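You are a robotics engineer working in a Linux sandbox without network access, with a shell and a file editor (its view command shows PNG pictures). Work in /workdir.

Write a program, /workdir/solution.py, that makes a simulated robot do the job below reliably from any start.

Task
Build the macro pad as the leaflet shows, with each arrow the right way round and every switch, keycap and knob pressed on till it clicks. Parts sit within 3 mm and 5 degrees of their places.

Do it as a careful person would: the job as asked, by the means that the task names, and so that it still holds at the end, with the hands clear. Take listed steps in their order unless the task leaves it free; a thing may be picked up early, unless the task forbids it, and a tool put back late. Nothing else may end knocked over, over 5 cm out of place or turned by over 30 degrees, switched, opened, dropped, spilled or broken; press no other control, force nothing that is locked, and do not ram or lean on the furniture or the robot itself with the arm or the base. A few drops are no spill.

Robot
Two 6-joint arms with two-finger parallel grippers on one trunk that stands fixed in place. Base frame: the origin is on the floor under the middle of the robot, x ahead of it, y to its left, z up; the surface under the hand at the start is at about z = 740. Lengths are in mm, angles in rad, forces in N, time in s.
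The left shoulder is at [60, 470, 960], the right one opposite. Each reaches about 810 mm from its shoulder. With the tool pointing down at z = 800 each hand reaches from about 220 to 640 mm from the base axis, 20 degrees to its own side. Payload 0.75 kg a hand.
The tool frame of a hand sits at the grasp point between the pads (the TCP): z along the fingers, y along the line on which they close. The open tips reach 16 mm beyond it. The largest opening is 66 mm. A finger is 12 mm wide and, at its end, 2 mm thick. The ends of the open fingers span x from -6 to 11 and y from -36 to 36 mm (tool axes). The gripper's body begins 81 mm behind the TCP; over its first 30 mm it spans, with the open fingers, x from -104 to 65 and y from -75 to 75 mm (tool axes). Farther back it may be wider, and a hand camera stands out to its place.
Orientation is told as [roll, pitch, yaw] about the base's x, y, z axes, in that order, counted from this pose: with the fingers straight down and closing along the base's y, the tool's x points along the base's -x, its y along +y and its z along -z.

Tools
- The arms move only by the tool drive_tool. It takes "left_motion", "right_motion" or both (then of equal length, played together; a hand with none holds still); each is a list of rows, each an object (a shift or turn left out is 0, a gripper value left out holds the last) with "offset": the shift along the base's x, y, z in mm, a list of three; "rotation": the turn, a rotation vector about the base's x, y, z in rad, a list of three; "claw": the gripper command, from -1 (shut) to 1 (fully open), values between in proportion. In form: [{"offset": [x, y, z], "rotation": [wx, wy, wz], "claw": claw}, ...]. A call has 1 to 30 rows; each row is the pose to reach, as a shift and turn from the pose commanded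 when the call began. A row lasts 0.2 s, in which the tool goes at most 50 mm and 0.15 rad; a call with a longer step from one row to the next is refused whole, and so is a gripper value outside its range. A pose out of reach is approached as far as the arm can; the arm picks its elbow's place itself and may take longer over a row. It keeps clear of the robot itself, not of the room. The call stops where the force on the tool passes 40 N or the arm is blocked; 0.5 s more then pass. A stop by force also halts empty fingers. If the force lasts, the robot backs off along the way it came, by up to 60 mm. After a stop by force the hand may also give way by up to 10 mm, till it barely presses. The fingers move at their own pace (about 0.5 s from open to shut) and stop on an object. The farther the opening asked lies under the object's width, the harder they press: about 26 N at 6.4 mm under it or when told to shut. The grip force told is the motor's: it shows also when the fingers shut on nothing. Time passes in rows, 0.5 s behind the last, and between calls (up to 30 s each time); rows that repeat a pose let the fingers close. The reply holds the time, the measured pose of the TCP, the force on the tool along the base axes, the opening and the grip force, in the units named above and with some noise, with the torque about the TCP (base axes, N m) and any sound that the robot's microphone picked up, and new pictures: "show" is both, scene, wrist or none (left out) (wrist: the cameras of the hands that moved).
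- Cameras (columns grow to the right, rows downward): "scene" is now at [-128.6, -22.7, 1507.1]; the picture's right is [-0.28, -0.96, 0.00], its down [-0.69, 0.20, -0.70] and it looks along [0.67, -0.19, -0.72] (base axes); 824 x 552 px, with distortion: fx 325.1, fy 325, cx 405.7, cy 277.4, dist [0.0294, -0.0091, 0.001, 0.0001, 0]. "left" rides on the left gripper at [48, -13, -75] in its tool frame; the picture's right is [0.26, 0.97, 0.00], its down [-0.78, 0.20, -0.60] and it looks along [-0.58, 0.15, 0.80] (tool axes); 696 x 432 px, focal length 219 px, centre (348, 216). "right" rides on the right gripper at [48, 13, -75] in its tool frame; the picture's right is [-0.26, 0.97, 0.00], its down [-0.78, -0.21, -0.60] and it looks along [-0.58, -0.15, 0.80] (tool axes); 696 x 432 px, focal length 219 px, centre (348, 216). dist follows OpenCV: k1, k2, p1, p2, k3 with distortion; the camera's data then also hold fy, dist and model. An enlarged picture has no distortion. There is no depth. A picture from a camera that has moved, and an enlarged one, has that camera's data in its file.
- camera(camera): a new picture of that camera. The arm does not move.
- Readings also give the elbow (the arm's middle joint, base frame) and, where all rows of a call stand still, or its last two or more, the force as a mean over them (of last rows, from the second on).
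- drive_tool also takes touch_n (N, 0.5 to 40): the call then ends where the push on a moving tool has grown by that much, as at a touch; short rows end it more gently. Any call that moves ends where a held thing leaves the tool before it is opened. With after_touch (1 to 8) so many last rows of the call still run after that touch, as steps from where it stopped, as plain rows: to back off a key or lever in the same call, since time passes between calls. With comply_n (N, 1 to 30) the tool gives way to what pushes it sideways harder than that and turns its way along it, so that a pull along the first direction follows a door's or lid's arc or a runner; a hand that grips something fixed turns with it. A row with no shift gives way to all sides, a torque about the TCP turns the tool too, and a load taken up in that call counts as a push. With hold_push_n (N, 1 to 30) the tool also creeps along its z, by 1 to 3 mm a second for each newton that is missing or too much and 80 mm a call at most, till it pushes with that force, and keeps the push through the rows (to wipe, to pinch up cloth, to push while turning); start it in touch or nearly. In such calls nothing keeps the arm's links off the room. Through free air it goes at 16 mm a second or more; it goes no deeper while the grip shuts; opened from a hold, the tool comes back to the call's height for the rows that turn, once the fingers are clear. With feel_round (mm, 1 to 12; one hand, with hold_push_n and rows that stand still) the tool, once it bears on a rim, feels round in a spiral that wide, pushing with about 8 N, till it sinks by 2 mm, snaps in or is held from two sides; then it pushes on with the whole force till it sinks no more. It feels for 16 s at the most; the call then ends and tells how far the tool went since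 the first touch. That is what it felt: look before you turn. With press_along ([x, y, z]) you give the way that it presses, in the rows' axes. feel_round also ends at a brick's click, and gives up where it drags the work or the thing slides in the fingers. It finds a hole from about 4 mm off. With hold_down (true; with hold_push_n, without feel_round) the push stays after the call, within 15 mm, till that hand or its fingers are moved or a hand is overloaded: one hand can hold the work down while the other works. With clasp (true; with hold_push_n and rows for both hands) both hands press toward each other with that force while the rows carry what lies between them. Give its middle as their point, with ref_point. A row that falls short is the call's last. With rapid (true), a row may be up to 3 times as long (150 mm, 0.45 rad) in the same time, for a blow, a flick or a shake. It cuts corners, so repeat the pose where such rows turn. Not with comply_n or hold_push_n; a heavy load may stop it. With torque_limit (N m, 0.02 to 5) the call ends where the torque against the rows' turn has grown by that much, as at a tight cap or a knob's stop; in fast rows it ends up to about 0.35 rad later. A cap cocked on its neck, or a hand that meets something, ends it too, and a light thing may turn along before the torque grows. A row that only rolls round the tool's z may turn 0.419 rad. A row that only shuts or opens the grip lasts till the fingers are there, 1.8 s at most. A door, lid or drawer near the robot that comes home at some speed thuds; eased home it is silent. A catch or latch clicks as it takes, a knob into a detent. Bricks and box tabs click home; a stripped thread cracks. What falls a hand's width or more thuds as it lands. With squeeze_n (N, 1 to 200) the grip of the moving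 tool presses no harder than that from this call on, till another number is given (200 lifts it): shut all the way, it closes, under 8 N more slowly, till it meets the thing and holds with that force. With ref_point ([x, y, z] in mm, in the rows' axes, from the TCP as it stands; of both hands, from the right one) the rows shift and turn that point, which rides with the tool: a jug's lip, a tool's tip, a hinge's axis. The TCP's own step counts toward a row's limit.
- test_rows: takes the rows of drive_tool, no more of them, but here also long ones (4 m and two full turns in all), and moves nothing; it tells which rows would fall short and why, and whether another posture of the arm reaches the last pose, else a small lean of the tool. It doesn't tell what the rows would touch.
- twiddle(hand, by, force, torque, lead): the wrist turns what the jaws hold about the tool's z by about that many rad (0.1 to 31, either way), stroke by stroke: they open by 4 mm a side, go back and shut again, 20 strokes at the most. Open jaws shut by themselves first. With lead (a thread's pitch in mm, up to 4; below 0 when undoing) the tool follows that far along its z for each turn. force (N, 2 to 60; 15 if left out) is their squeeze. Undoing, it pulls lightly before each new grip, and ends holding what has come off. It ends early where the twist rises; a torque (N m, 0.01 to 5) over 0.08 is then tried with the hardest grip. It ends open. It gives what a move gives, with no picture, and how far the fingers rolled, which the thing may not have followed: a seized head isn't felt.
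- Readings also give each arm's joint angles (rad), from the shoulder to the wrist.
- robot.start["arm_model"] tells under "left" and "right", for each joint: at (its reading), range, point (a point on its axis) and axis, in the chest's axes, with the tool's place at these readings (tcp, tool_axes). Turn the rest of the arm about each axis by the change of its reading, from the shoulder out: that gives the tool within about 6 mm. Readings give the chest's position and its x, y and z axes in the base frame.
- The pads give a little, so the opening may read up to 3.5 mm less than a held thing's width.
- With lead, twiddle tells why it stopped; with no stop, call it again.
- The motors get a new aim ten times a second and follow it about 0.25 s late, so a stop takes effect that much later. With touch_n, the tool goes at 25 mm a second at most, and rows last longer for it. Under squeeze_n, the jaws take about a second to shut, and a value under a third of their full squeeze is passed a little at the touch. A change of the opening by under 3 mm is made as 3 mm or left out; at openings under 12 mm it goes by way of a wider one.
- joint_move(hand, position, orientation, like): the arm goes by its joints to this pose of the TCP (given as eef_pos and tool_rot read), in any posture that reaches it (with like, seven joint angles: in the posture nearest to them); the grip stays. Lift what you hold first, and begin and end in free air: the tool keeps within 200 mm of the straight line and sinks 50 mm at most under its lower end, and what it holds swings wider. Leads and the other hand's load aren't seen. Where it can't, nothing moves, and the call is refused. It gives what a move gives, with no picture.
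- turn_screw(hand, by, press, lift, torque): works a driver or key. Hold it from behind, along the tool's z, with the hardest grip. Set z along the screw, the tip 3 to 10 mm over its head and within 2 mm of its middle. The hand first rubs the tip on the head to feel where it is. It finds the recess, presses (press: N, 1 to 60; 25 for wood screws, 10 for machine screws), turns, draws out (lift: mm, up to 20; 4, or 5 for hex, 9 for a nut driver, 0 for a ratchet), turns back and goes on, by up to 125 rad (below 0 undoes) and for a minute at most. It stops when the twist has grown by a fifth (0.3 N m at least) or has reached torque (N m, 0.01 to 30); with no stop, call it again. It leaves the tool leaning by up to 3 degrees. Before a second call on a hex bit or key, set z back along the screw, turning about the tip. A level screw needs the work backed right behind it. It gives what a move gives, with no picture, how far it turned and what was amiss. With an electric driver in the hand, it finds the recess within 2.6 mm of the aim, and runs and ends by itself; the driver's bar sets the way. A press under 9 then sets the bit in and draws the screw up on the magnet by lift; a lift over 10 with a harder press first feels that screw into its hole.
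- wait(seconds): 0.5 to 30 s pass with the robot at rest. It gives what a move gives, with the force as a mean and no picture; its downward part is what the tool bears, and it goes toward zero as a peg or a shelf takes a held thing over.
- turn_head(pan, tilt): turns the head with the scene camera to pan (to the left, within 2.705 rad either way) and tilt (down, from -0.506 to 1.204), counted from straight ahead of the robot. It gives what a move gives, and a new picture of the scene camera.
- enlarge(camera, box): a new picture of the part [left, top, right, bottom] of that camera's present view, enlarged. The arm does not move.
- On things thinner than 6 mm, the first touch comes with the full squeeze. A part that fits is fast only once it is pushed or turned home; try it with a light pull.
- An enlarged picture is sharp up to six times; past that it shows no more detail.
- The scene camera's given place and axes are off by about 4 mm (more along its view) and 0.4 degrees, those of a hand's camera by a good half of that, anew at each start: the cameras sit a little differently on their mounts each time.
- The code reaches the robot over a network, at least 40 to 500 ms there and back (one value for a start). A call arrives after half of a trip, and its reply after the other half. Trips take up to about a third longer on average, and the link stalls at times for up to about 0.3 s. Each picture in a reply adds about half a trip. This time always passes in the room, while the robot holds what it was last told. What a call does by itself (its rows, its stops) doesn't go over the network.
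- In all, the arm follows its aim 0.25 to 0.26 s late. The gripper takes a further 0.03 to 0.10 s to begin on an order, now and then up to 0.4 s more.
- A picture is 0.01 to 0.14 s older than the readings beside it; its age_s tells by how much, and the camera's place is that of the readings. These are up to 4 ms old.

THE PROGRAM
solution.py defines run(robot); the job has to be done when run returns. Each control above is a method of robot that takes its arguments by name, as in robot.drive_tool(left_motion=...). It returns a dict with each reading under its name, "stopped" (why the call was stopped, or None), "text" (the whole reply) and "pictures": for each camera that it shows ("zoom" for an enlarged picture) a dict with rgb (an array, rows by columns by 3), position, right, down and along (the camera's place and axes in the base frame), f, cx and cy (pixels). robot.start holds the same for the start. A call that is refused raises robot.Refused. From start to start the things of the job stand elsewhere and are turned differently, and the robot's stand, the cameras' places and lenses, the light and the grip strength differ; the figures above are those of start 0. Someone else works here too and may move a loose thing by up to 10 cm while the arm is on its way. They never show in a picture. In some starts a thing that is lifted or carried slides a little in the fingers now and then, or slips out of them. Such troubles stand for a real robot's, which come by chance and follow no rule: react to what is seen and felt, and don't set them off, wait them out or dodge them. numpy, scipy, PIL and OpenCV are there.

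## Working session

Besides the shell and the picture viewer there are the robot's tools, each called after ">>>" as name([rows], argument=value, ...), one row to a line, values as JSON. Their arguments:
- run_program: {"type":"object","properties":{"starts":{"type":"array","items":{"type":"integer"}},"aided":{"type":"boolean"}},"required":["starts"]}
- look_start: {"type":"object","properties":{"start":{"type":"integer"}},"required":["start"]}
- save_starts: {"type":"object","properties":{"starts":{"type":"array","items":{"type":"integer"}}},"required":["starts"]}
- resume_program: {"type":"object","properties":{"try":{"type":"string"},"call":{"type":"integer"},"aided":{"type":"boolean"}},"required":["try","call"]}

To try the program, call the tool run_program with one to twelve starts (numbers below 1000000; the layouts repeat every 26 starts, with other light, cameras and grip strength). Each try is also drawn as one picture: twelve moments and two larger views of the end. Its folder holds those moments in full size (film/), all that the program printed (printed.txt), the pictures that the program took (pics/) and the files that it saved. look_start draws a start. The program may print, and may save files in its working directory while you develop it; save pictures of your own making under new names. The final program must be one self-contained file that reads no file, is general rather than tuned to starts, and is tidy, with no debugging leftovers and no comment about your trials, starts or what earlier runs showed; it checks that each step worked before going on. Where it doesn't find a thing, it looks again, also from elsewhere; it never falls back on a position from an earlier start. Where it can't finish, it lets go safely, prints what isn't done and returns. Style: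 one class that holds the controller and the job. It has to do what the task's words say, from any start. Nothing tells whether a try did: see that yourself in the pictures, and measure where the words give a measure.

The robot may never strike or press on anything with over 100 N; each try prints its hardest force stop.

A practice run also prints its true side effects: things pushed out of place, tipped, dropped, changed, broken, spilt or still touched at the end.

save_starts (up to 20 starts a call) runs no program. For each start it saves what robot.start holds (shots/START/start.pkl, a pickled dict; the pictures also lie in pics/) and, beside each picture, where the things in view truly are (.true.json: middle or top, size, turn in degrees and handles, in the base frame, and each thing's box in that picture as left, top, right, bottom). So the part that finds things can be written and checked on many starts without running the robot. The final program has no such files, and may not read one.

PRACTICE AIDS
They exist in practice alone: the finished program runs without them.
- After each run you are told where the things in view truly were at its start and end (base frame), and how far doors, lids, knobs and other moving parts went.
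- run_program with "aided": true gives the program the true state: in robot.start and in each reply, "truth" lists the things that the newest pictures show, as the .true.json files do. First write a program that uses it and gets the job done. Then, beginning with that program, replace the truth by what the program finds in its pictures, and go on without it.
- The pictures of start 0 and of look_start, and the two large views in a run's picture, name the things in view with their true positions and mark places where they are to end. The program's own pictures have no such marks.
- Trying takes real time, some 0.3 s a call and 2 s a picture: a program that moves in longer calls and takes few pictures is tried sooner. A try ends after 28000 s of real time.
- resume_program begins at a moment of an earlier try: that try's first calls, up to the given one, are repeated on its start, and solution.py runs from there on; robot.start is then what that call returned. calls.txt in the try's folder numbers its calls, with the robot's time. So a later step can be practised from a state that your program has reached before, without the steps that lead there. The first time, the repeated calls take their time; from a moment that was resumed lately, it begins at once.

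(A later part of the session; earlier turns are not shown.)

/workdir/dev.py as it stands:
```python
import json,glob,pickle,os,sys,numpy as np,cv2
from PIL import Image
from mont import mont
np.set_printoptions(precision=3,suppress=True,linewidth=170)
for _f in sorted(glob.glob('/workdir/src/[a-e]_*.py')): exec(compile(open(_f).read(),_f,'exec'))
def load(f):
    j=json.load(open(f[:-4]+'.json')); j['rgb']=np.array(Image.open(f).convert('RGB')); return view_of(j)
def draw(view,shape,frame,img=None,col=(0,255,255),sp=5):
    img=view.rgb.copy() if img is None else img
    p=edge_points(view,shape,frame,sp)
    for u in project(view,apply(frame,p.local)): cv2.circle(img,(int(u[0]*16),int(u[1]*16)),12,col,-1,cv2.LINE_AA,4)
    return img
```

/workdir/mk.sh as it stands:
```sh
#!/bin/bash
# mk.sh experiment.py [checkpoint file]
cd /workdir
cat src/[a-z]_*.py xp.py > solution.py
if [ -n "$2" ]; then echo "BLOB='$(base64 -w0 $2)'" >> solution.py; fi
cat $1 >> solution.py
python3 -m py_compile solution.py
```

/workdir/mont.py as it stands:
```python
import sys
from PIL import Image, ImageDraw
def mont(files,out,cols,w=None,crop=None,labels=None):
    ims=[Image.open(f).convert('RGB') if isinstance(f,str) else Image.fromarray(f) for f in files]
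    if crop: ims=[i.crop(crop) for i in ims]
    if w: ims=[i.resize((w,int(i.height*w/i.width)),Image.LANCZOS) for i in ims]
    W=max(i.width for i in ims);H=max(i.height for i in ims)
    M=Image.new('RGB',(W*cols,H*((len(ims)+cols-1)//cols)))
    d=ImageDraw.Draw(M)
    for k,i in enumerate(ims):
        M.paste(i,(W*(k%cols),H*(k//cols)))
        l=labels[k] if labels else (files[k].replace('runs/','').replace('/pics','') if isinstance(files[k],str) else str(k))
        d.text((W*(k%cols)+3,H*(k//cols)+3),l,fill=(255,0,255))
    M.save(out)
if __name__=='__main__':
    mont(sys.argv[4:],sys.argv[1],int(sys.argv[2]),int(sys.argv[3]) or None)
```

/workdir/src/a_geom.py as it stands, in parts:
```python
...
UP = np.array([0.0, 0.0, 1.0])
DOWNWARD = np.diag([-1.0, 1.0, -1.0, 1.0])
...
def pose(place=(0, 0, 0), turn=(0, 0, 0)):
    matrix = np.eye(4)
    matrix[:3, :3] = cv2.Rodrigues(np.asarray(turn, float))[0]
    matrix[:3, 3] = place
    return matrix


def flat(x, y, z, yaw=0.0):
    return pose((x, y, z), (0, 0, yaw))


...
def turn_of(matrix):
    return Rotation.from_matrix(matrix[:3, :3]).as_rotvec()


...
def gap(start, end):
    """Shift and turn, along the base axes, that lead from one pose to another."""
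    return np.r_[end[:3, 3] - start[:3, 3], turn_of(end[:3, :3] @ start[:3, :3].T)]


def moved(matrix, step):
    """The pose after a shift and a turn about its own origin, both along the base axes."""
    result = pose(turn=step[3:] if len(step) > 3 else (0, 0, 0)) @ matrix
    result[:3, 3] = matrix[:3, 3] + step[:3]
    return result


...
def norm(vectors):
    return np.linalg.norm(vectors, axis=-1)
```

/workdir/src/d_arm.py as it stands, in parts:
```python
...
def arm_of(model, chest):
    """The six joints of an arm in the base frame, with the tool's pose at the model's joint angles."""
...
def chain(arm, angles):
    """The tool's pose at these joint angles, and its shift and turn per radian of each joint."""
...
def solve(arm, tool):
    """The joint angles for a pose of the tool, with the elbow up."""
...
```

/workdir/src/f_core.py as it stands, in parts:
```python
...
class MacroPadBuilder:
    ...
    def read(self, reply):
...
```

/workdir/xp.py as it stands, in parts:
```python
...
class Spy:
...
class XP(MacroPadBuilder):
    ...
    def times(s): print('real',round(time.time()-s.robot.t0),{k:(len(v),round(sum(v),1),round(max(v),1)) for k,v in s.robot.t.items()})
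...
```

```bash
cd /workdir && cat > tmp/an10.py <<'EOF'
exec(open('/workdir/dev.py').read())
from scipy.optimize import least_squares
def prep(n):
    name,arm,data,log=pickle.load(open(f'runs/019_start{n}/data.pkl','rb'))
    calls=[(kw[name+'_motion'],r) for nm,kw,r in log if nm=='drive_tool' and name+'_motion' in kw][:-2]
    r0=log[0][2]
    def rd(r): return pose(r[name+'_eef_pos'],Rotation.from_euler('xyz',r[name+'_tool_rot']).as_rotvec())@DOWNWARD
    C=chain(arm,data[0][0])[0] if False else None
    # command of the first call began at the start reading
    st=pickle.load(open(f'shots/{n}/start.pkl','rb'));C=rd(st)
    A=[];ends=[];Q=[];Ji=[]
    for rows,r in calls:
        for row in rows:
            T=moved(C,np.r_[row['offset'],row['rotation']]);a=solve(arm,T);A.append(a)
            J=chain(arm,a)[1];B=np.eye(6);B[3:,3:]=T[:3,:3];Ji.append(np.linalg.solve(J,B))
        C=T;ends.append(len(A)-1);Q.append(solve(arm,rd(r)))
    A=np.array(A);lev=np.array([chain(arm,a)[1][2] for a in A])/-500
    return arm,A,np.array(Ji),lev,ends,np.array(Q),[r for _,r in calls]
def sim(p,A,Ji,lev,ends):
    a=A+Ji@(p[:6]*[1,1,1,1e-3,1e-3,1e-3]);d=p[6:12]*1e-3+np.abs(lev)*np.r_[0,p[12:14],0,0,0]*1e-3
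    c=a+lev*np.r_[0,p[14:18],0]*1e-3
    q=c[0].copy();out=[]
    for i in range(len(a)):
        q=np.clip(q,c[i]-d[i],c[i]+d[i]);out.append(q)
    return np.array(out)[ends]
for n in(1,2,4,9):
    arm,A,Ji,lev,ends,Q,rs=prep(n)
    p0=np.r_[np.zeros(6),2,12,8,3,4,3,0,0,15,15,20,20.]
    sd=np.r_[10,10,10,30,30,30,np.full(6,10),5,5,10,10,30,30]
    f=lambda p:np.r_[((sim(p,A,Ji,lev,ends)-Q)*1000).ravel()/3,(p-p0)/sd]
    p=least_squares(f,p0,loss='soft_l1').x
    E=(Q-sim(p,A,Ji,lev,ends));print(n,'off',p[:6].round(1),'d',p[6:14].round(1),'sag',p[14:].round(1));print('  rms',(E.std(0)*1000).round(1))
    X=np.array([chain(arm,q)[1]@e for q,e in zip(Q,E)]);print('  cart',X[:,:3].std(0).round(2),'descend only',X[2::4,:3].std(0).round(2),X[3::4,:3].std(0).round(2))
    if n==2: print((E[:24]*1000).round(0))
EOF
python3 tmp/an10.py
```

```text
1 off [  1.1  -0.7   7.1  13.1 -15.8   1.5] d [ 1.4  6.1  8.1  1.7  4.6  1.6  9.1 -2.9] sag [19.7 13.7 23.8 -7.8]
  rms [1.8 2.9 5.  3.4 4.1 4. ]
  cart [0.7  0.98 0.87] descend only [0.42 0.89 0.81] [0.6  0.6  0.92]
2 off [ -1.4  -1.7   8.5 -20.1  -7.    0.6] d [ 2.2  2.3 10.4  1.2  4.1  3.5 12.2 -2. ] sag [19.7  7.5 19.7  7.2]
  rms [3.2 7.1 4.9 3.7 4.1 6.1]
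  cart [1.03 1.94 3.98] descend only [0.86 0.81 0.85] [0.97 2.12 4.  ]
[[ -2.  -2.   8.  -2.  -4.   0.]
 [ -1.  -3.   6.  -5.  -1.   5.]
 [ -1.  -0.   2.   2.  -2.  -2.]
 [ -0.   3.  -2.  -1.  -2.  -1.]
 [ -4.  -1.   1.   6.   5. -13.]
 [ -3.   1.  -2.   4.   2. -10.]
 [ -1.   0.   5.  -2.  -8.  -2.]
 [  1.  -4.  10.   0.  -6.  -2.]
 [ -3.   1.  -6.  -2.  -2.  -3.]
 [ -4.  -2.   7.   4.  -3. -10.]
 [  0.   0.   6.   6.  -8.  -6.]
 [  3.   1.  -5.  -6.   3.   3.]
 [  3.  -2.   1.  -4.   6.   8.]
 [  3.   2.  -6.  -3.   5.   7.]
 [  0.   0.   2.   4.  -5.  -5.]
 [ -3.  -1.  -0.   7.   3.  -9.]
 [ -0.  -1.   2.   1.   0.  -1.]
 [  0.   1.  -1.   2.   0.  -3.]
 [  1.   2.  -1.   0.  -3.   3.]
 [ -1.   2.  -1.   2.  -3.  -0.]
 [  2.  -1.   2.  -2.  -6.   4.]
 [ -1.   6.  -2.  -2.  -1.  -5.]
 [ -0.   2.   4.   7.  -4. -10.]
 [ -3.   0.   3.   5.   0.  -8.]]
4 off [ -0.2   0.5   7.4 -18.9  -7.8  -0.1] d [ 1.  11.4  4.5  1.3  4.   2.7  2.3  4.1] sag [16.7 13.6 28.9 13. ]
  rms [2.  2.5 4.  3.3 4.  4.7]
  cart [0.96 0.7  1.11] descend only [0.99 0.62 0.98] [1.13 0.84 0.99]
9 off [  1.5   1.4   6.3 -12.5 -15.7   1.3] d [1.5 7.3 4.3 2.  0.9 0.1 7.1 2.3] sag [16.4 19.4 35.7 -5.8]
  rms [3.  5.2 7.7 3.  4.5 4.5]
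  cart [1.5  1.09 1.17] descend only [1.21 0.83 1.23] [0.68 0.72 0.78]
```

```bash
cd /workdir
cat > e11.py <<'EOF'
D0=np.array([1.5,7,7,1.5,4,2.5])*1e-3;D1=np.array([0,7,1,0,0,0])*1e-3;SAG=np.array([0,18,14,25,0,0])*1e-3
def run(robot):
    s=XP(Spy(robot));L,R=s.hands;h=L
    P=np.array([t['centre'][:2] for t in robot.start['truth']]);rad=np.array([max(t['size'][:2])/2 for t in robot.start['truth']])
    x,y=max(((x,y) for x in range(380,560,5) for y in range(0,260,5) if 500<np.hypot(x-60,y-470)<550),key=lambda p:(norm(P-p)-rad).min())
    print('spot',x,y,(norm(P-[x,y])-rad).min())
    az=np.arctan2(y-470,x-60);u=np.array([np.cos(az),np.sin(az),0]);v=np.cross(UP,u);B=np.array([u,v,UP])
    def rep(tag,r):
        s.read(r);print(f"{r['time_s']:.1f}",tag,'pos',B@(h.reading[:3,3]-[x,y,756]),'rot',np.degrees(B@gap(T0,h.reading)[3:]).round(1),'F',B@h.force,(r['stopped'] or '')[:150],[l for l in r['text'].split('\n') if l.startswith(('the ','heard'))])
    def go(tag,offs,**o): rep(tag,s.robot.drive_tool(left_motion=[{'offset':(np.array(p)@B).tolist(),'claw':-1} for p in offs],**o))
    T0=flat(x,y,756,az)@DOWNWARD
    def jm(z):
        try: rep(f'jm{z}',s.robot.joint_move(hand='left',position=[x,y,756+z],orientation=[0,0,az]))
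        except robot.Refused as e: print('refused',z,e)
    def probe():
        go(' up',[(0,0,20),(0,0,40),(0,0,60),(0,0,60)]);go(' dn',[(0,0,-15),(0,0,-30),(0,0,-30),(0,0,-30)])
    jm(150);go('shut',[(0,0,0)]);jm(60);jm(30);probe()
    go('to 10',[(0,0,-25),(0,0,-50),(0,0,-50)])
    for i in range(8): go(f'cmd {10-5*(i+1)}',[(0,0,-5)]*3)
    go('back to +30',[(0,0,30),(0,0,60),(0,0,60)]);probe();jm(15)
    go('touch4',[(0,0,-5*i) for i in range(1,9)],touch_n=4);go('still',[(0,0,0)]*3);probe();jm(10)
    for f in(4,10,20): go(f'push{f}',[(0,0,0)]*5,hold_push_n=f,press_along=[0,0,-1])
    go('still',[(0,0,0)]*3);probe();jm(10)
    go('push4',[(0,0,0)]*5,hold_push_n=4,press_along=[0,0,-1])
    for d in((2,0),(2,0),(2,0),(-4,0),(-4,0),(-4,0),(0,2),(0,2),(0,-4),(0,-4)): go(f'slide{d}',[(*d,0)]*2,hold_push_n=4,press_along=[0,0,-1])
    probe();jm(10)
    go('feel',[(0,0,0)]*2,hold_push_n=15,feel_round=1,press_along=[0,0,-1]);go('still',[(0,0,0)]*3);probe()
    pickle.dump(s.robot.log,open('log.pkl','wb'))
    s.times()
EOF
./mk.sh e11.py
```

```text
(no output)
```

>>> run_program(starts=[4], aided=true)

```text
start 4: the program ran to its end; ended at 93 s after 49 calls; force stops 1, the hardest at 40 N; side effects: none; picture: runs/020_start4/film.png
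truly, at the start (base frame, mm): macro pad case middle [519.0, 32.0, 750.0], turned -119.0 degrees; keypad circuit board middle [322.0, 157.0, 760.0], turned 77.0 degrees; switch plate middle [302.0, -92.0, 756.0], turned -101.0 degrees; key switch middle [436.0, 215.0, 748.0], turned -108.0 degrees; red keycap middle [499.0, -164.0, 746.0], turned -112.0 degrees; key switch middle [420.0, 13.0, 748.0], turned -86.0 degrees; orange keycap middle [404.0, -45.0, 746.0], turned 170.0 degrees; key switch middle [420.0, 123.0, 748.0], turned -113.0 degrees; yellow keycap middle [406.0, -171.0, 746.0], turned 9.0 degrees; key switch middle [464.0, 151.0, 748.0], turned -70.0 degrees; green keycap middle [497.0, -102.0, 746.0], turned -89.0 degrees; key switch middle [562.0, 199.0, 748.0], turned -68.0 degrees; blue keycap middle [470.0, -240.0, 746.0], turned -110.0 degrees; key switch middle [424.0, 88.0, 748.0], turned -84.0 degrees; purple keycap middle [377.0, -108.0, 746.0], turned 75.0 degrees; gold knob middle [562.0, 152.0, 748.0], turned -19.0 degrees
truly, at the end (base frame, mm): macro pad case middle [519.0, 32.0, 750.0], turned -119.0 degrees; keypad circuit board middle [322.0, 157.0, 760.0], turned 77.0 degrees; switch plate middle [302.0, -92.0, 756.0], turned -101.0 degrees; key switch middle [436.0, 215.0, 748.0], turned -108.0 degrees; red keycap middle [499.0, -164.0, 746.0], turned -112.0 degrees; key switch middle [420.0, 13.0, 748.0], turned -86.0 degrees; orange keycap middle [404.0, -45.0, 746.0], turned 170.0 degrees; key switch middle [420.0, 123.0, 748.0], turned -113.0 degrees; yellow keycap middle [406.0, -171.0, 746.0], turned 9.0 degrees; key switch middle [464.0, 151.0, 748.0], turned -70.0 degrees; green keycap middle [497.0, -102.0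, 746.0], turned -89.0 degrees; key switch middle [562.0, 199.0, 748.0], turned -68.0 degrees; blue keycap middle [470.0, -240.0, 746.0], turned -110.0 degrees; key switch middle [424.0, 88.0, 748.0], turned -84.0 degrees; purple keycap middle [377.0, -108.0, 746.0], turned 75.0 degrees; gold knob middle [562.0, 152.0, 748.0], turned -19.0 degrees
3.1 still pos [-1.63  1.33  4.4 ] rot [0.3 0.3 0. ] F [-0.45  0.01 -0.2 ]  []
34.9  up pos [-5.92  1.52 51.1 ] rot [0.3 1.6 0.1] F [ 1.04  0.6  -1.4 ]  []
36.7  dn pos [ 1.15  1.32 40.4 ] rot [ 0.3 -0.6 -0. ] F [ 0.29 -0.86  0.6 ]  []
37.9 jm10 pos [-1.85  1.11  7.3 ] rot [0.3 0.5 0. ] F [ 1.34 -0.03  2.3 ]  []
39.9 push4 pos [-1.    1.19  4.1 ] rot [0.3 0.3 0. ] F [-1.92  0.09  9.6 ]  []
41.8 push10 pos [-0.87  1.14  4.1 ] rot [0.3 0.2 0. ] F [-2.06 -0.09 11.  ]  []
43.8 push20 pos [1.5  1.26 4.  ] rot [ 0.3 -0.4  0. ] F [-7.2   0.25 21.3 ]  []
45.4 still pos [1.95 1.25 4.  ] rot [ 0.3 -0.6 -0. ] F [-5.95  0.18 20.5 ]  []
47.1  up pos [-9.99  1.25 32.5 ] rot [0.3 2.6 0. ] F [-0.42  1.13 -1.6 ]  []
48.9  dn pos [-1.92  0.31 20.8 ] rot [ 0.1  0.5 -0. ] F [0.37 0.39 1.5 ]  []
50.0 jm10 pos [-1.65  0.44  6.8 ] rot [ 0.1  0.4 -0. ] F [0.63 0.3  1.4 ]  []
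52.0 push4 pos [-1.02  0.29  4.1 ] rot [ 0.1  0.3 -0. ] F [-1.1  0.7  8.4]  []
53.4 slide(2, 0) pos [-1.07  0.16  4.3 ] rot [ 0.1  0.3 -0. ] F [-3.79  0.76  4.8 ]  []
54.7 slide(2, 0) pos [-0.71  0.11  4.2 ] rot [0.1 0.6 0. ] F [-5.14  0.11  6.  ]  []
56.1 slide(2, 0) pos [1.3  0.06 4.4 ] rot [0.1 0.7 0. ] F [-5.15 -0.33  5.1 ]  []
57.4 slide(-4, 0) pos [1.44 0.24 4.3 ] rot [ 0.1  0.4 -0. ] F [ 1.34 -0.25  9.7 ]  []
58.8 slide(-4, 0) pos [-1.38  0.34  4.3 ] rot [ 0.1  0.2 -0. ] F [ 6.34 -0.54  5.6 ]  []
60.2 slide(-4, 0) pos [-5.32  0.25  4.3 ] rot [ 0.1  0.2 -0. ] F [6.19 0.94 6.  ]  []
61.5 slide(0, 2) pos [-5.54  0.26  4.3 ] rot [ 0.1  0.2 -0. ] F [ 3.84 -0.17  4.8 ]  []
62.9 slide(0, 2) pos [-5.63  0.21  4.3 ] rot [ 0.1  0.2 -0.3] F [ 3.3  -0.65  5.2 ]  []
64.2 slide(0, -4) pos [-5.76  0.26  4.3 ] rot [ 0.   0.2 -0.3] F [4.98 0.47 6.3 ]  []
65.6 slide(0, -4) pos [-5.9   0.31  4.4 ] rot [0.1 0.2 0. ] F [2.24 0.17 5.3 ]  []
67.3  up pos [-16.07  -2.51  47.5 ] rot [ 0.1  2.6 -0.1] F [ 0.24  0.89 -1.4 ]  []
69.1  dn pos [-7.85 -2.82 35.2 ] rot [ 0.1  0.5 -0.1] F [ 0.04 -0.09  1.2 ]  []
70.4 jm10 pos [-7.42 -1.85  4.6 ] rot [ 0.1  1.3 -0.1] F [-3.86 -0.72  2.2 ]  []
87.9 feel pos [-4.64 -1.64  3.9 ] rot [ 0.2  0.3 -0.1] F [ 0.69  0.66 12.3 ]  ['the left tool went since the first touch: [0.7, -0.7, 0.0]']
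89.5 still pos [-4.42 -1.65  3.9 ] rot [ 0.2  0.2 -0.3] F [ 0.14  0.18 12.2 ]  []
91.2  up pos [-14.85  -2.04  43.6 ] rot [0.1 2.7 0.2] F [-0.79  0.51 -1.2 ]  []
93.0  dn pos [-7.44 -2.52 30.9 ] rot [0.1 0.8 0.2] F [ 0.02 -0.98  0.9 ]  []
real 131 {'joint_move': (7, 10.6, 2.3), 'drive_tool': (42, 120.3, 26.4)}
```

```bash
cd /workdir && head -22 runs/020_start4/printed.txt | cut -c1-260
```

```text
spot 515 255 65.10950690573696
1.6 jm150 pos [ -6.11   0.76 142.5 ] rot [-0.   1.4  0.6] F [-3.31  0.21 -0.5 ]  []
3.1 shut pos [ -5.36   0.34 141.9 ] rot [0.1 1.3 0.2] F [-5.13 -1.32 -0.3 ]  []
4.5 jm60 pos [-1.21 -0.02 57.1 ] rot [0.1 0.5 0.2] F [ 1.31 -1.37  1.3 ]  []
5.8 jm30 pos [-1.79 -0.18 27.4 ] rot [0.1 0.4 0.1] F [ 0.13 -0.05  0.9 ]  []
7.5  up pos [-8.94  0.2  68.9 ] rot [0.2 2.6 0.2] F [ 0.31 -0.19 -1.3 ]  []
9.3  dn pos [-1.87  0.22 56.9 ] rot [0.2 0.5 0.1] F [ 0.53 -0.41  1.3 ]  []
10.9 to 10 pos [-1.32  1.15  9.7 ] rot [0.2 0.1 0.1] F [0.1  0.27 6.6 ]  []
12.5 cmd 5 pos [-0.62  2.25  7.7 ] rot [ 0.3 -0.1  0.2] F [-1.64  0.89 11.3 ]  []
14.0 cmd 0 pos [0.14 4.38 4.4 ] rot [ 0.4 -0.3  0.3] F [-3.48  0.57 12.6 ]  []
15.6 cmd -5 pos [0.72 4.32 4.2 ] rot [ 0.4 -0.4  0.4] F [-7.78  0.31 20.  ]  []
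17.2 cmd -10 pos [3.   4.18 3.8 ] rot [ 0.4 -0.8  0.3] F [-8.49  0.41 25.1 ]  []
18.8 cmd -15 pos [5.73 4.03 3.7 ] rot [ 0.4 -1.4  0.3] F [-9.62 -0.23 28.6 ]  []
20.3 cmd -20 pos [7.78 3.9  3.8 ] rot [ 0.4 -1.8  0.2] F [-12.29   0.5   32.4 ]  []
21.9 cmd -25 pos [9.93 4.03 3.7 ] rot [ 0.4 -2.4  0.2] F [-12.7    0.19  36.7 ]  []
!!STOP 15 stopped in row 3 (left hand): the force on the tool passed its limit at 40 N (the readings are from after the 
23.3 cmd -30 pos [14.29  2.99  4.2 ] rot [ 1.  -3.4  0.1] F [-4.58 -0.61 17.  ] stopped in row 3 (left hand): the force on the tool passed its limit at 40 N (the readings are from after the stop); the commanded pose is now the mea []
24.9 back to +30 pos [ 8.18  3.53 50.8 ] rot [ 0.6 -1.3  0.1] F [ 0.48 -0.32 -1.9 ]  []
26.7  up pos [  9.65   3.68 110.6 ] rot [ 0.6 -1.2  0.1] F [ 0.48 -0.32 -2.1 ]  []
28.4  dn pos [ 16.49   3.48 100.5 ] rot [ 0.6 -3.4 -0. ] F [ 0.88 -0.69  1.  ]  []
29.8 jm15 pos [-1.53  1.6  12.5 ] rot [0.2 0.3 0. ] F [ 0.8  -0.06  1.1 ]  []
31.5 touch4 pos [-1.58  1.24  4.3 ] rot [0.3 0.3 0. ] F [-1.47  0.3   1.4 ] stopped in row 4 (left hand): the force on the tool changed by as much as was asked; the commanded pose now lies on the row's line, as far along as th []
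```

```bash
cd /workdir && cat > tmp/an11.py <<'EOF'
exec(open('/workdir/dev.py').read())
st=pickle.load(open('shots/4/start.pkl','rb'));chest=pose(st["chest position"],turn_of(np.array(st["chest axes"]).T));arm=arm_of(st['arm_model']['left'],chest)
log=pickle.load(open('runs/020_start4/log.pkl','rb'))
def rd(r): return pose(r['left_eef_pos'],Rotation.from_euler('xyz',r['left_tool_rot']).as_rotvec())@DOWNWARD
for nm,kw,r in log[:19]:
    if nm=='joint_move': C=pose(kw['position'],kw['orientation'])@DOWNWARD
    else: C=moved(C,np.array(kw['left_motion'][-1]['offset']))
    if r['stopped']: print(r['stopped']);C=rd(r)
    q=solve(arm,rd(r));J=chain(arm,q)[1].copy();J[:3]/=1000
    tau=J.T@np.r_[r['left_contact_force'],r['left_moment']]
    print(nm[:5],((q-solve(arm,C))*1000).round(0),tau.round(2))
print(log[19][2]['stopped']);print(log[22][2]['text'])
EOF
python3 tmp/an11.py
```

```text
joint [-2.  3. 22.  0. -0.  9.] [-0.14  0.53  1.15 -0.03  0.73  0.03]
drive [ 0.  5. 19. -2. -1.  4.] [0.64 0.55 1.61 0.32 1.1  0.01]
joint [ 1.  7. -2. -2.  4.  5.] [ 0.63 -0.75 -0.69  0.3  -0.17  0.06]
joint [ 1.  4.  3. -2.  0.  4.] [-0.03 -0.44 -0.24  0.06  0.01  0.05]
drive [ 1. 32. 19. -3. -6.  5.] [ 0.02  0.48  0.12  0.08 -0.19  0.07]
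drive [ 1.  5.  2. -3.  2.  4.] [ 0.18 -0.62 -0.41  0.11  0.    0.03]
drive [-1. -2.  5. -4. -1.  2.] [-0.13 -3.28 -1.62 -0.03  0.04 -0.  ]
drive [-2. -8.  6. -6.  0.  4.] [-0.45 -5.33 -2.18 -0.12  0.35  0.  ]
drive [ -6. -11.   5.  -8.   1.   4.] [-0.31 -5.63 -1.83 -0.02  0.7   0.01]
drive [ -6. -20.   4.  -9.   9.   6.] [-0.2  -8.37 -1.96 -0.04  1.68  0.01]
drive [ -6. -27.  -0.  -9.  13.   4.] [ -0.28 -10.62  -2.78  -0.1    2.01   0.04]
drive [ -5. -35.  -3.  -9.  15.   5.] [  0.07 -12.22  -3.3   -0.01   2.19   0.01]
drive [ -5. -44.  -6.  -9.  19.   4.] [ -0.3  -13.64  -3.29  -0.13   2.71  -0.  ]
drive [ -5. -55.  -4.  -9.  17.   3.] [ -0.15 -15.81  -4.28  -0.13   2.71  -0.01]
stopped in row 3 (left hand): the force on the tool passed its limit at 40 N (the readings are from after the stop); the commanded pose is now the measured one
drive [0. 0. 0. 0. 0. 0.] [ 0.33 -7.77 -2.65  0.05  0.83 -0.03]
drive [-3. 25.  2.  7.  9. -7.] [ 0.18  0.82  0.27  0.03 -0.16 -0.01]
drive [-4. 26.  0.  8. 12. -7.] [ 0.14  0.93  0.36  0.03 -0.19  0.03]
drive [ -3.  -1. -21.   7.  22.  -9.] [ 0.39 -0.53 -0.48  0.06 -0.11 -0.03]
joint [-2.  3.  3. -4. -2.  0.] [ 0.05 -0.69 -0.55 -0.01 -0.14 -0.02]
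stopped in row 4 (left hand): the force on the tool changed by as much as was asked; the commanded pose now lies on the row's line, as far along as the tool got
time_s: 36.7
left_eef_pos: [516.6, 255.7, 796.4]
left_tool_rot: [0.005, -0.011, -0.442]
left_contact_force: [-0.1, -0.9, 0.6]
left_mean force: [0.82, -0.26, 0.74]
left_moment: [-0.01, 0.09, 0.02]
left_opening: 0.0
left_finger_force: 0.1
left_joint angles: [0.44, 0.721, 0.0, 1.374, -0.005, 1.037, 0.002]
left_elbow: [280.1, 366.0, 1146.1]
right_eef_pos: [281.9, -62.9, 1037.3]
right_tool_rot: [-0.01, 0.007, 0.005]
right_contact_force: [0.6, 0.7, 0.1]
right_mean force: [0.15, 0.33, 0.13]
right_moment: [0.0, -0.03, 0.02]
right_opening: 66.0
right_finger_force: 0.0
right_joint angles: [1.072, 0.382, 0.0, 1.119, 0.002, 1.655, 1.066]
right_elbow: [140.0, -323.0, 1216.1]
left joints allow a turn about the tool's z of: [2.967, -2.967]
chest position: [-0.2, 0.2, 959.9]
chest axes: [[1.0, 0.0, 0.0], [0.0, 1.0, 0.0], [0.0, 0.0, 1.0]]
head pan, tilt: [-0.286, 0.815]
stops so far: 1, the hardest at 40 N
```

```bash
cd /workdir
cut -c1-250 runs/016_start7/printed.txt | head -60; cut -c1-250 runs/014_start7/printed.txt | tail -14
```

```text
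   fit 55 0.66 355 [-0.  -0.9 -0.9 -0.2 -0.1 -0.2] sd [2.1 2.1 0.5 0.3 0.3 1.3]
[57] 99s at True [ 0.3  0.5  0.9 -0.  -0.5 -0.3] F [-2.4  2.3  1. ] o 31.8 | 
[58] 101s gripped [ 1.4 -0.1  0.9 -0.1 -0.6 -0.3] F [-2.8  2.5  1.1] o 12.0 | 
   fit 60 0.59 283 [ 1.4  0.2 -0.9  0.1  0.6 -0.1] sd [2.  1.  0.4 2.9 2.9 2.9]
   hold change [-1.4  0.   0.9 -0.2  0.5  0.1]
hold vs plan [ 0.3  0.4  1.8 -0.4  1.1 -0.2]
   fit 62 0.85 493 [-0.2  0.1 -0.6 -0.2 -0.1  0. ] sd [0.5 0.6 0.5 0.7 0.5 0.2]
[66] 115s over True [ 1.9  1.7  7.6 -0.1  0.1 -0.2] F [-0.7 -0.7  1.4] o 12.0 | 
[67] 122s feel [ 1.4  0.4 -0.5 -0.6 -0.4 -0.4] F [-2.6  2.   0. ] o 12.0 | the left tool went since the first touch: [-1.6, -0.2, -3.6] heard: snap stopped in row 3 (left hand): it sank and bears again, or is held from two sides; the commanded pose i
   fit 68 0.49 286 [ 0.1  0.1  0.   0.1 -1.3  0.1] sd [2.  1.  2.  2.9 2.9 2.9]
   hold change [-0.1  0.1 -0.  -0.4 -1.2 -0.1]
[69] 124s open [ 2.3 -0.6 -0.9 -0.8 -0.8 -0.4] F [ 2.  -1.3  0.5] o 22.0 | 
   fit 71 0.8 557 [ 0.4  0.1 -0.  -0.1  0.  -0.3] sd [2.  2.  0.4 0.5 0.3 1.2]
   fit 72 0.62 347 [ 1.   0.1 -1.   0.   0.5 -0.4] sd [1.2 1.2 3.  1.7 1.7 1.2]
in plate [-0.5 -0.2 -0.9 -0.  -0.5 -0.2]
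   fit 74 0.64 354 [ 0.   0.2 -0.8 -0.1 -0.1 -0. ] sd [2.1 2.1 0.5 0.3 0.3 1.2]
[76] 133s at True [ 1.  -0.7  0.7 -0.3 -0.2  0. ] F [-2.7  1.   1.2] o 32.1 | 
[77] 135s gripped [ 2.6 -0.7  0.8  0.  -0.5 -0.2] F [-2.8  1.1  0.9] o 12.0 | 
   fit 79 0.62 290 [ 2.  -0.6 -0.8 -0.6  0.2 -0.2] sd [2.  1.  0.4 2.9 2.9 2.9]
   hold change [-1.9 -1.   0.8  0.5  0.3  0.2]
hold vs plan [ 0.7  0.2  1.5  0.5  0.7 -0. ]
   fit 81 0.78 702 [-0.2  0.1 -0.4  0.1 -0.  -0. ] sd [0.5 0.5 0.4 0.4 0.3 0.2]
[87] 154s over False [-1.7  0.4  8.   0.2  0.  -0.2] F [-0.5 -1.1  0.1] o 12.0 | 
[88] 157s feel [ 0.9 -0.4 -1.6 -0.4 -0.6 -0.1] F [ 2.7 -1.9  5.4] o 12.0 | the left tool went since the first touch: [1.7, -0.3, -4.9] heard: snap stopped in row 3 (left hand): it sank and bears again, or is held from two sides; the commanded pose is
   fit 89 0.5 289 [ 0.1  0.  -0.   0.1 -1.2  0.2] sd [2.  1.  2.  2.9 2.9 2.9]
   hold change [-0.1  0.1  0.  -0.3 -1.1 -0.2]
[90] 159s open [ 1.  -0.6 -3.1 -0.4 -0.7 -0.1] F [ 3.3 -2.4 -0.3] o 22.0 | 
   fit 92 0.73 714 [-0.1 -0.1  0.   0.  -0.  -0. ] sd [2.  2.  0.4 0.4 0.3 1.2]
   fit 93 0.59 349 [ 0.7 -0.2 -1.3  0.3 -0.4 -0.1] sd [1.1 1.2 3.  1.7 1.7 1.2]
in plate [-0.8 -0.1 -1.3 -0.3  0.4 -0.1]
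   fit 95 0.67 233 [-0.8  1.1  0.5  0.   0.1  0.4] sd [2.1 2.1 0.6 0.3 0.3 1.2]
[98] 172s at True [0.6 0.1 0.3 0.  0.2 0. ] F [-2.8  2.8  1.2] o 32.1 | 
[99] 173s gripped [ 2.   0.   0.7 -0.1  0.  -0.1] F [-3.7  3.5  1. ] o 17.4 | 
   fit 101 0.67 235 [ 1.9 -0.5  0.8  0.9  0.6 -0.4] sd [2.  1.  0.4 2.9 2.9 2.9]
   hold change [-1.7  1.1 -0.5  0.   1.1  0.4]
hold vs plan [-0.3 -0.4 -0.1 -0.1  1.2  0.3]
   fit 103 0.8 575 [ 0.6 -0.4 -0.   0.1 -0.   0. ] sd [0.6 0.5 0.4 0.3 0.3 0.2]
[105] 183s over True [-0.1 -0.5  8.9 -0.1 -0.1  0. ] F [-2.6  1.5  0.7] o 17.4 | 
[106] 201s feel [ 0.7 -1.5  2.  -0.6 -1.1 -0.9] F [-2.2  1.   8.3] o 17.4 | the left tool went since the first touch: [-1.2, 0.2, 0.0]
   fit 107 0.64 239 [-0.5  0.   0.4  0.1  0.3  0.1] sd [2.  1.  2.  2.9 2.9 2.9]
   hold change [ 0.4 -0.1 -0.5 -0.1  0.3 -0.1]
[108] 203s push [ 5.1 -2.7 -1.3 -1.  -1.9 -0.2] F [-6.7  2.8 19.7] o 17.4 | 
[109] 206s open [ 4.  -1.6 -0.7 -0.5 -1.4 -0.1] F [-2.   1.6  0.4] o 25.3 | 
   fit 111 0.74 634 [ 0.1 -0.4 -0.1 -0.   0.   0.1] sd [2.1 2.  0.4 0.3 0.3 1.2]
   fit 112 0.28 221 [ 0.  -2.4  5.  -0.1  1.5  0.4] sd [1.2 1.2 3.  1.7 1.7 1.2]
in plate [ 0.2 -0.3  0.1 -0.  -0.  -0.1]
   fit 114 0.57 279 [-1.2  0.2 -0.4 -0.2  0.4 -0.1] sd [2.1 2.1 0.5 0.3 0.3 1.2]
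[120] 225s at False [ 0.6  1.4  1.3  0.2 -0.  -0.1] F [-3.3  1.4  0.6] o 36.3 | stops so far: 1, the hardest at 48 N
[121] 227s gripped [ 1.3  1.2  1.3  0.2 -0.2 -0.8] F [-2.9  0.4  1.6] o 17.5 | stops so far: 1, the hardest at 48 N
   fit 123 0.51 295 [ 0.6  1.4 -0.   0.5  0.3 -0.2] sd [2.  1.  0.4 2.9 2.9 2.9]
   hold change [-0.6  1.4  0.  -0.5  0.3  0.2]
hold vs plan [ 0.8  0.1  1.3 -0.3  0.6 -0.6]
   fit 125 0.05 415 [-0.5  0.2 -0.1  0.   0.  -0. ] sd [0.6 0.6 0.4 0.3 0.3 0.2]
[130] 244s over True [-0.4 -0.  15.3 -0.  -0.  -0. ] F [0.6 0.4 1.5] o 17.5 | stops so far: 1, the hardest at 48 N
[131] 264s feel [ -8.1  -3.7 -19.1   0.1  -0.    0.4] F [-5.7  5.9 12.2] o 17.5 | the left tool went since the first touch: [-2.8, 0.8, -0.2] stops so far: 1, the hardest at 48 N
   fit 132 0.59 293 [-0.3  0.   0.  -0.2  1.4 -0.5] sd [2.  1.  2.  2.9 2.9 2.9]
   hold change [ 0.3 -0.1 -0.   0.5  1.3  0.5]
[133] 266s push [ -6.2  -4.7 -21.6  -0.1  -0.3   0.3] F [-7.2  8.5 21.5] o 17.4 | stops so far: 1, the hardest at 48 N
[134] 268s open [ -7.8  -5.1 -21.3   0.1  -0.1   0.2] F [0.2 0.  0.3] o 26.5 | stops so far: 1, the hardest at 48 N
   fit 136 0.07 548 [ 3.6 -5.4 -0.  -0.   0.1  0.9] sd [2.1 2.1 0.4 0.3 0.3 1.2]
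   fit 68 0.55 270 [-0.8 -0.2  1.2 -0.5  1.  -0.3] sd [2.  1.  2.  2.9 2.9 2.9]
   hold change [ 0.7 -0.4 -1.2  0.7  0.9  0.3]
[69] 121s feel [ 2.3 -0.7 -3.5 -0.3 -0.4 -0.1] F [ 1.5 -1.3  6. ] o 12.0 | the left tool went since the first touch: [-0.3, 0.2, -1.1] heard: snap stopped in row 3 (left hand): it sank and bears again, or is held from two sides; the commanded pose is
   fit 70 0.53 256 [ 1.4  0.1 -1.5 -0.  -2.2  0.1] sd [2.  1.  2.  2.9 2.9 2.9]
   hold change [-1.3  0.4  1.5 -0.3 -2.2 -0. ]
[71] 124s push [ 3.  -1.1 -4.  -0.5 -0.6 -0.1] F [-15.8  12.2  27.3] o 12.0 | 
   fit 72 0.57 252 [ 1.6 -0.2 -1.7 -0.9 -3.6 -0.4] sd [2.  1.  2.  2.9 2.9 2.9]
   hold change [-1.6  0.2  1.7  0.2 -3.7  0.5]
[73] 127s open [ 2.  -1.8 -3.7 -0.6 -0.6 -0.2] F [ 1.2 -0.4  1.2] o 22.0 | 
   fit 76 0.56 346 [ 0.5  0.3 -0.4  0.2  0.3 -0.1] sd [1.2 1.2 2.1 1.7 1.7 1.2]
   fit 77 0.83 492 [ 0.  -0.1 -0.   0.   0.  -0.3] sd [2.  2.  0.4 0.5 0.3 1.2]
in plate [-0.4 -0.5 -0.4 -0.1 -0.3  0.3]
checkpoint done_switch call 77
real 87 {'drive_tool': (16, 72.4, 8.4), 'enlarge': (8, 13.4, 2.3)}
```

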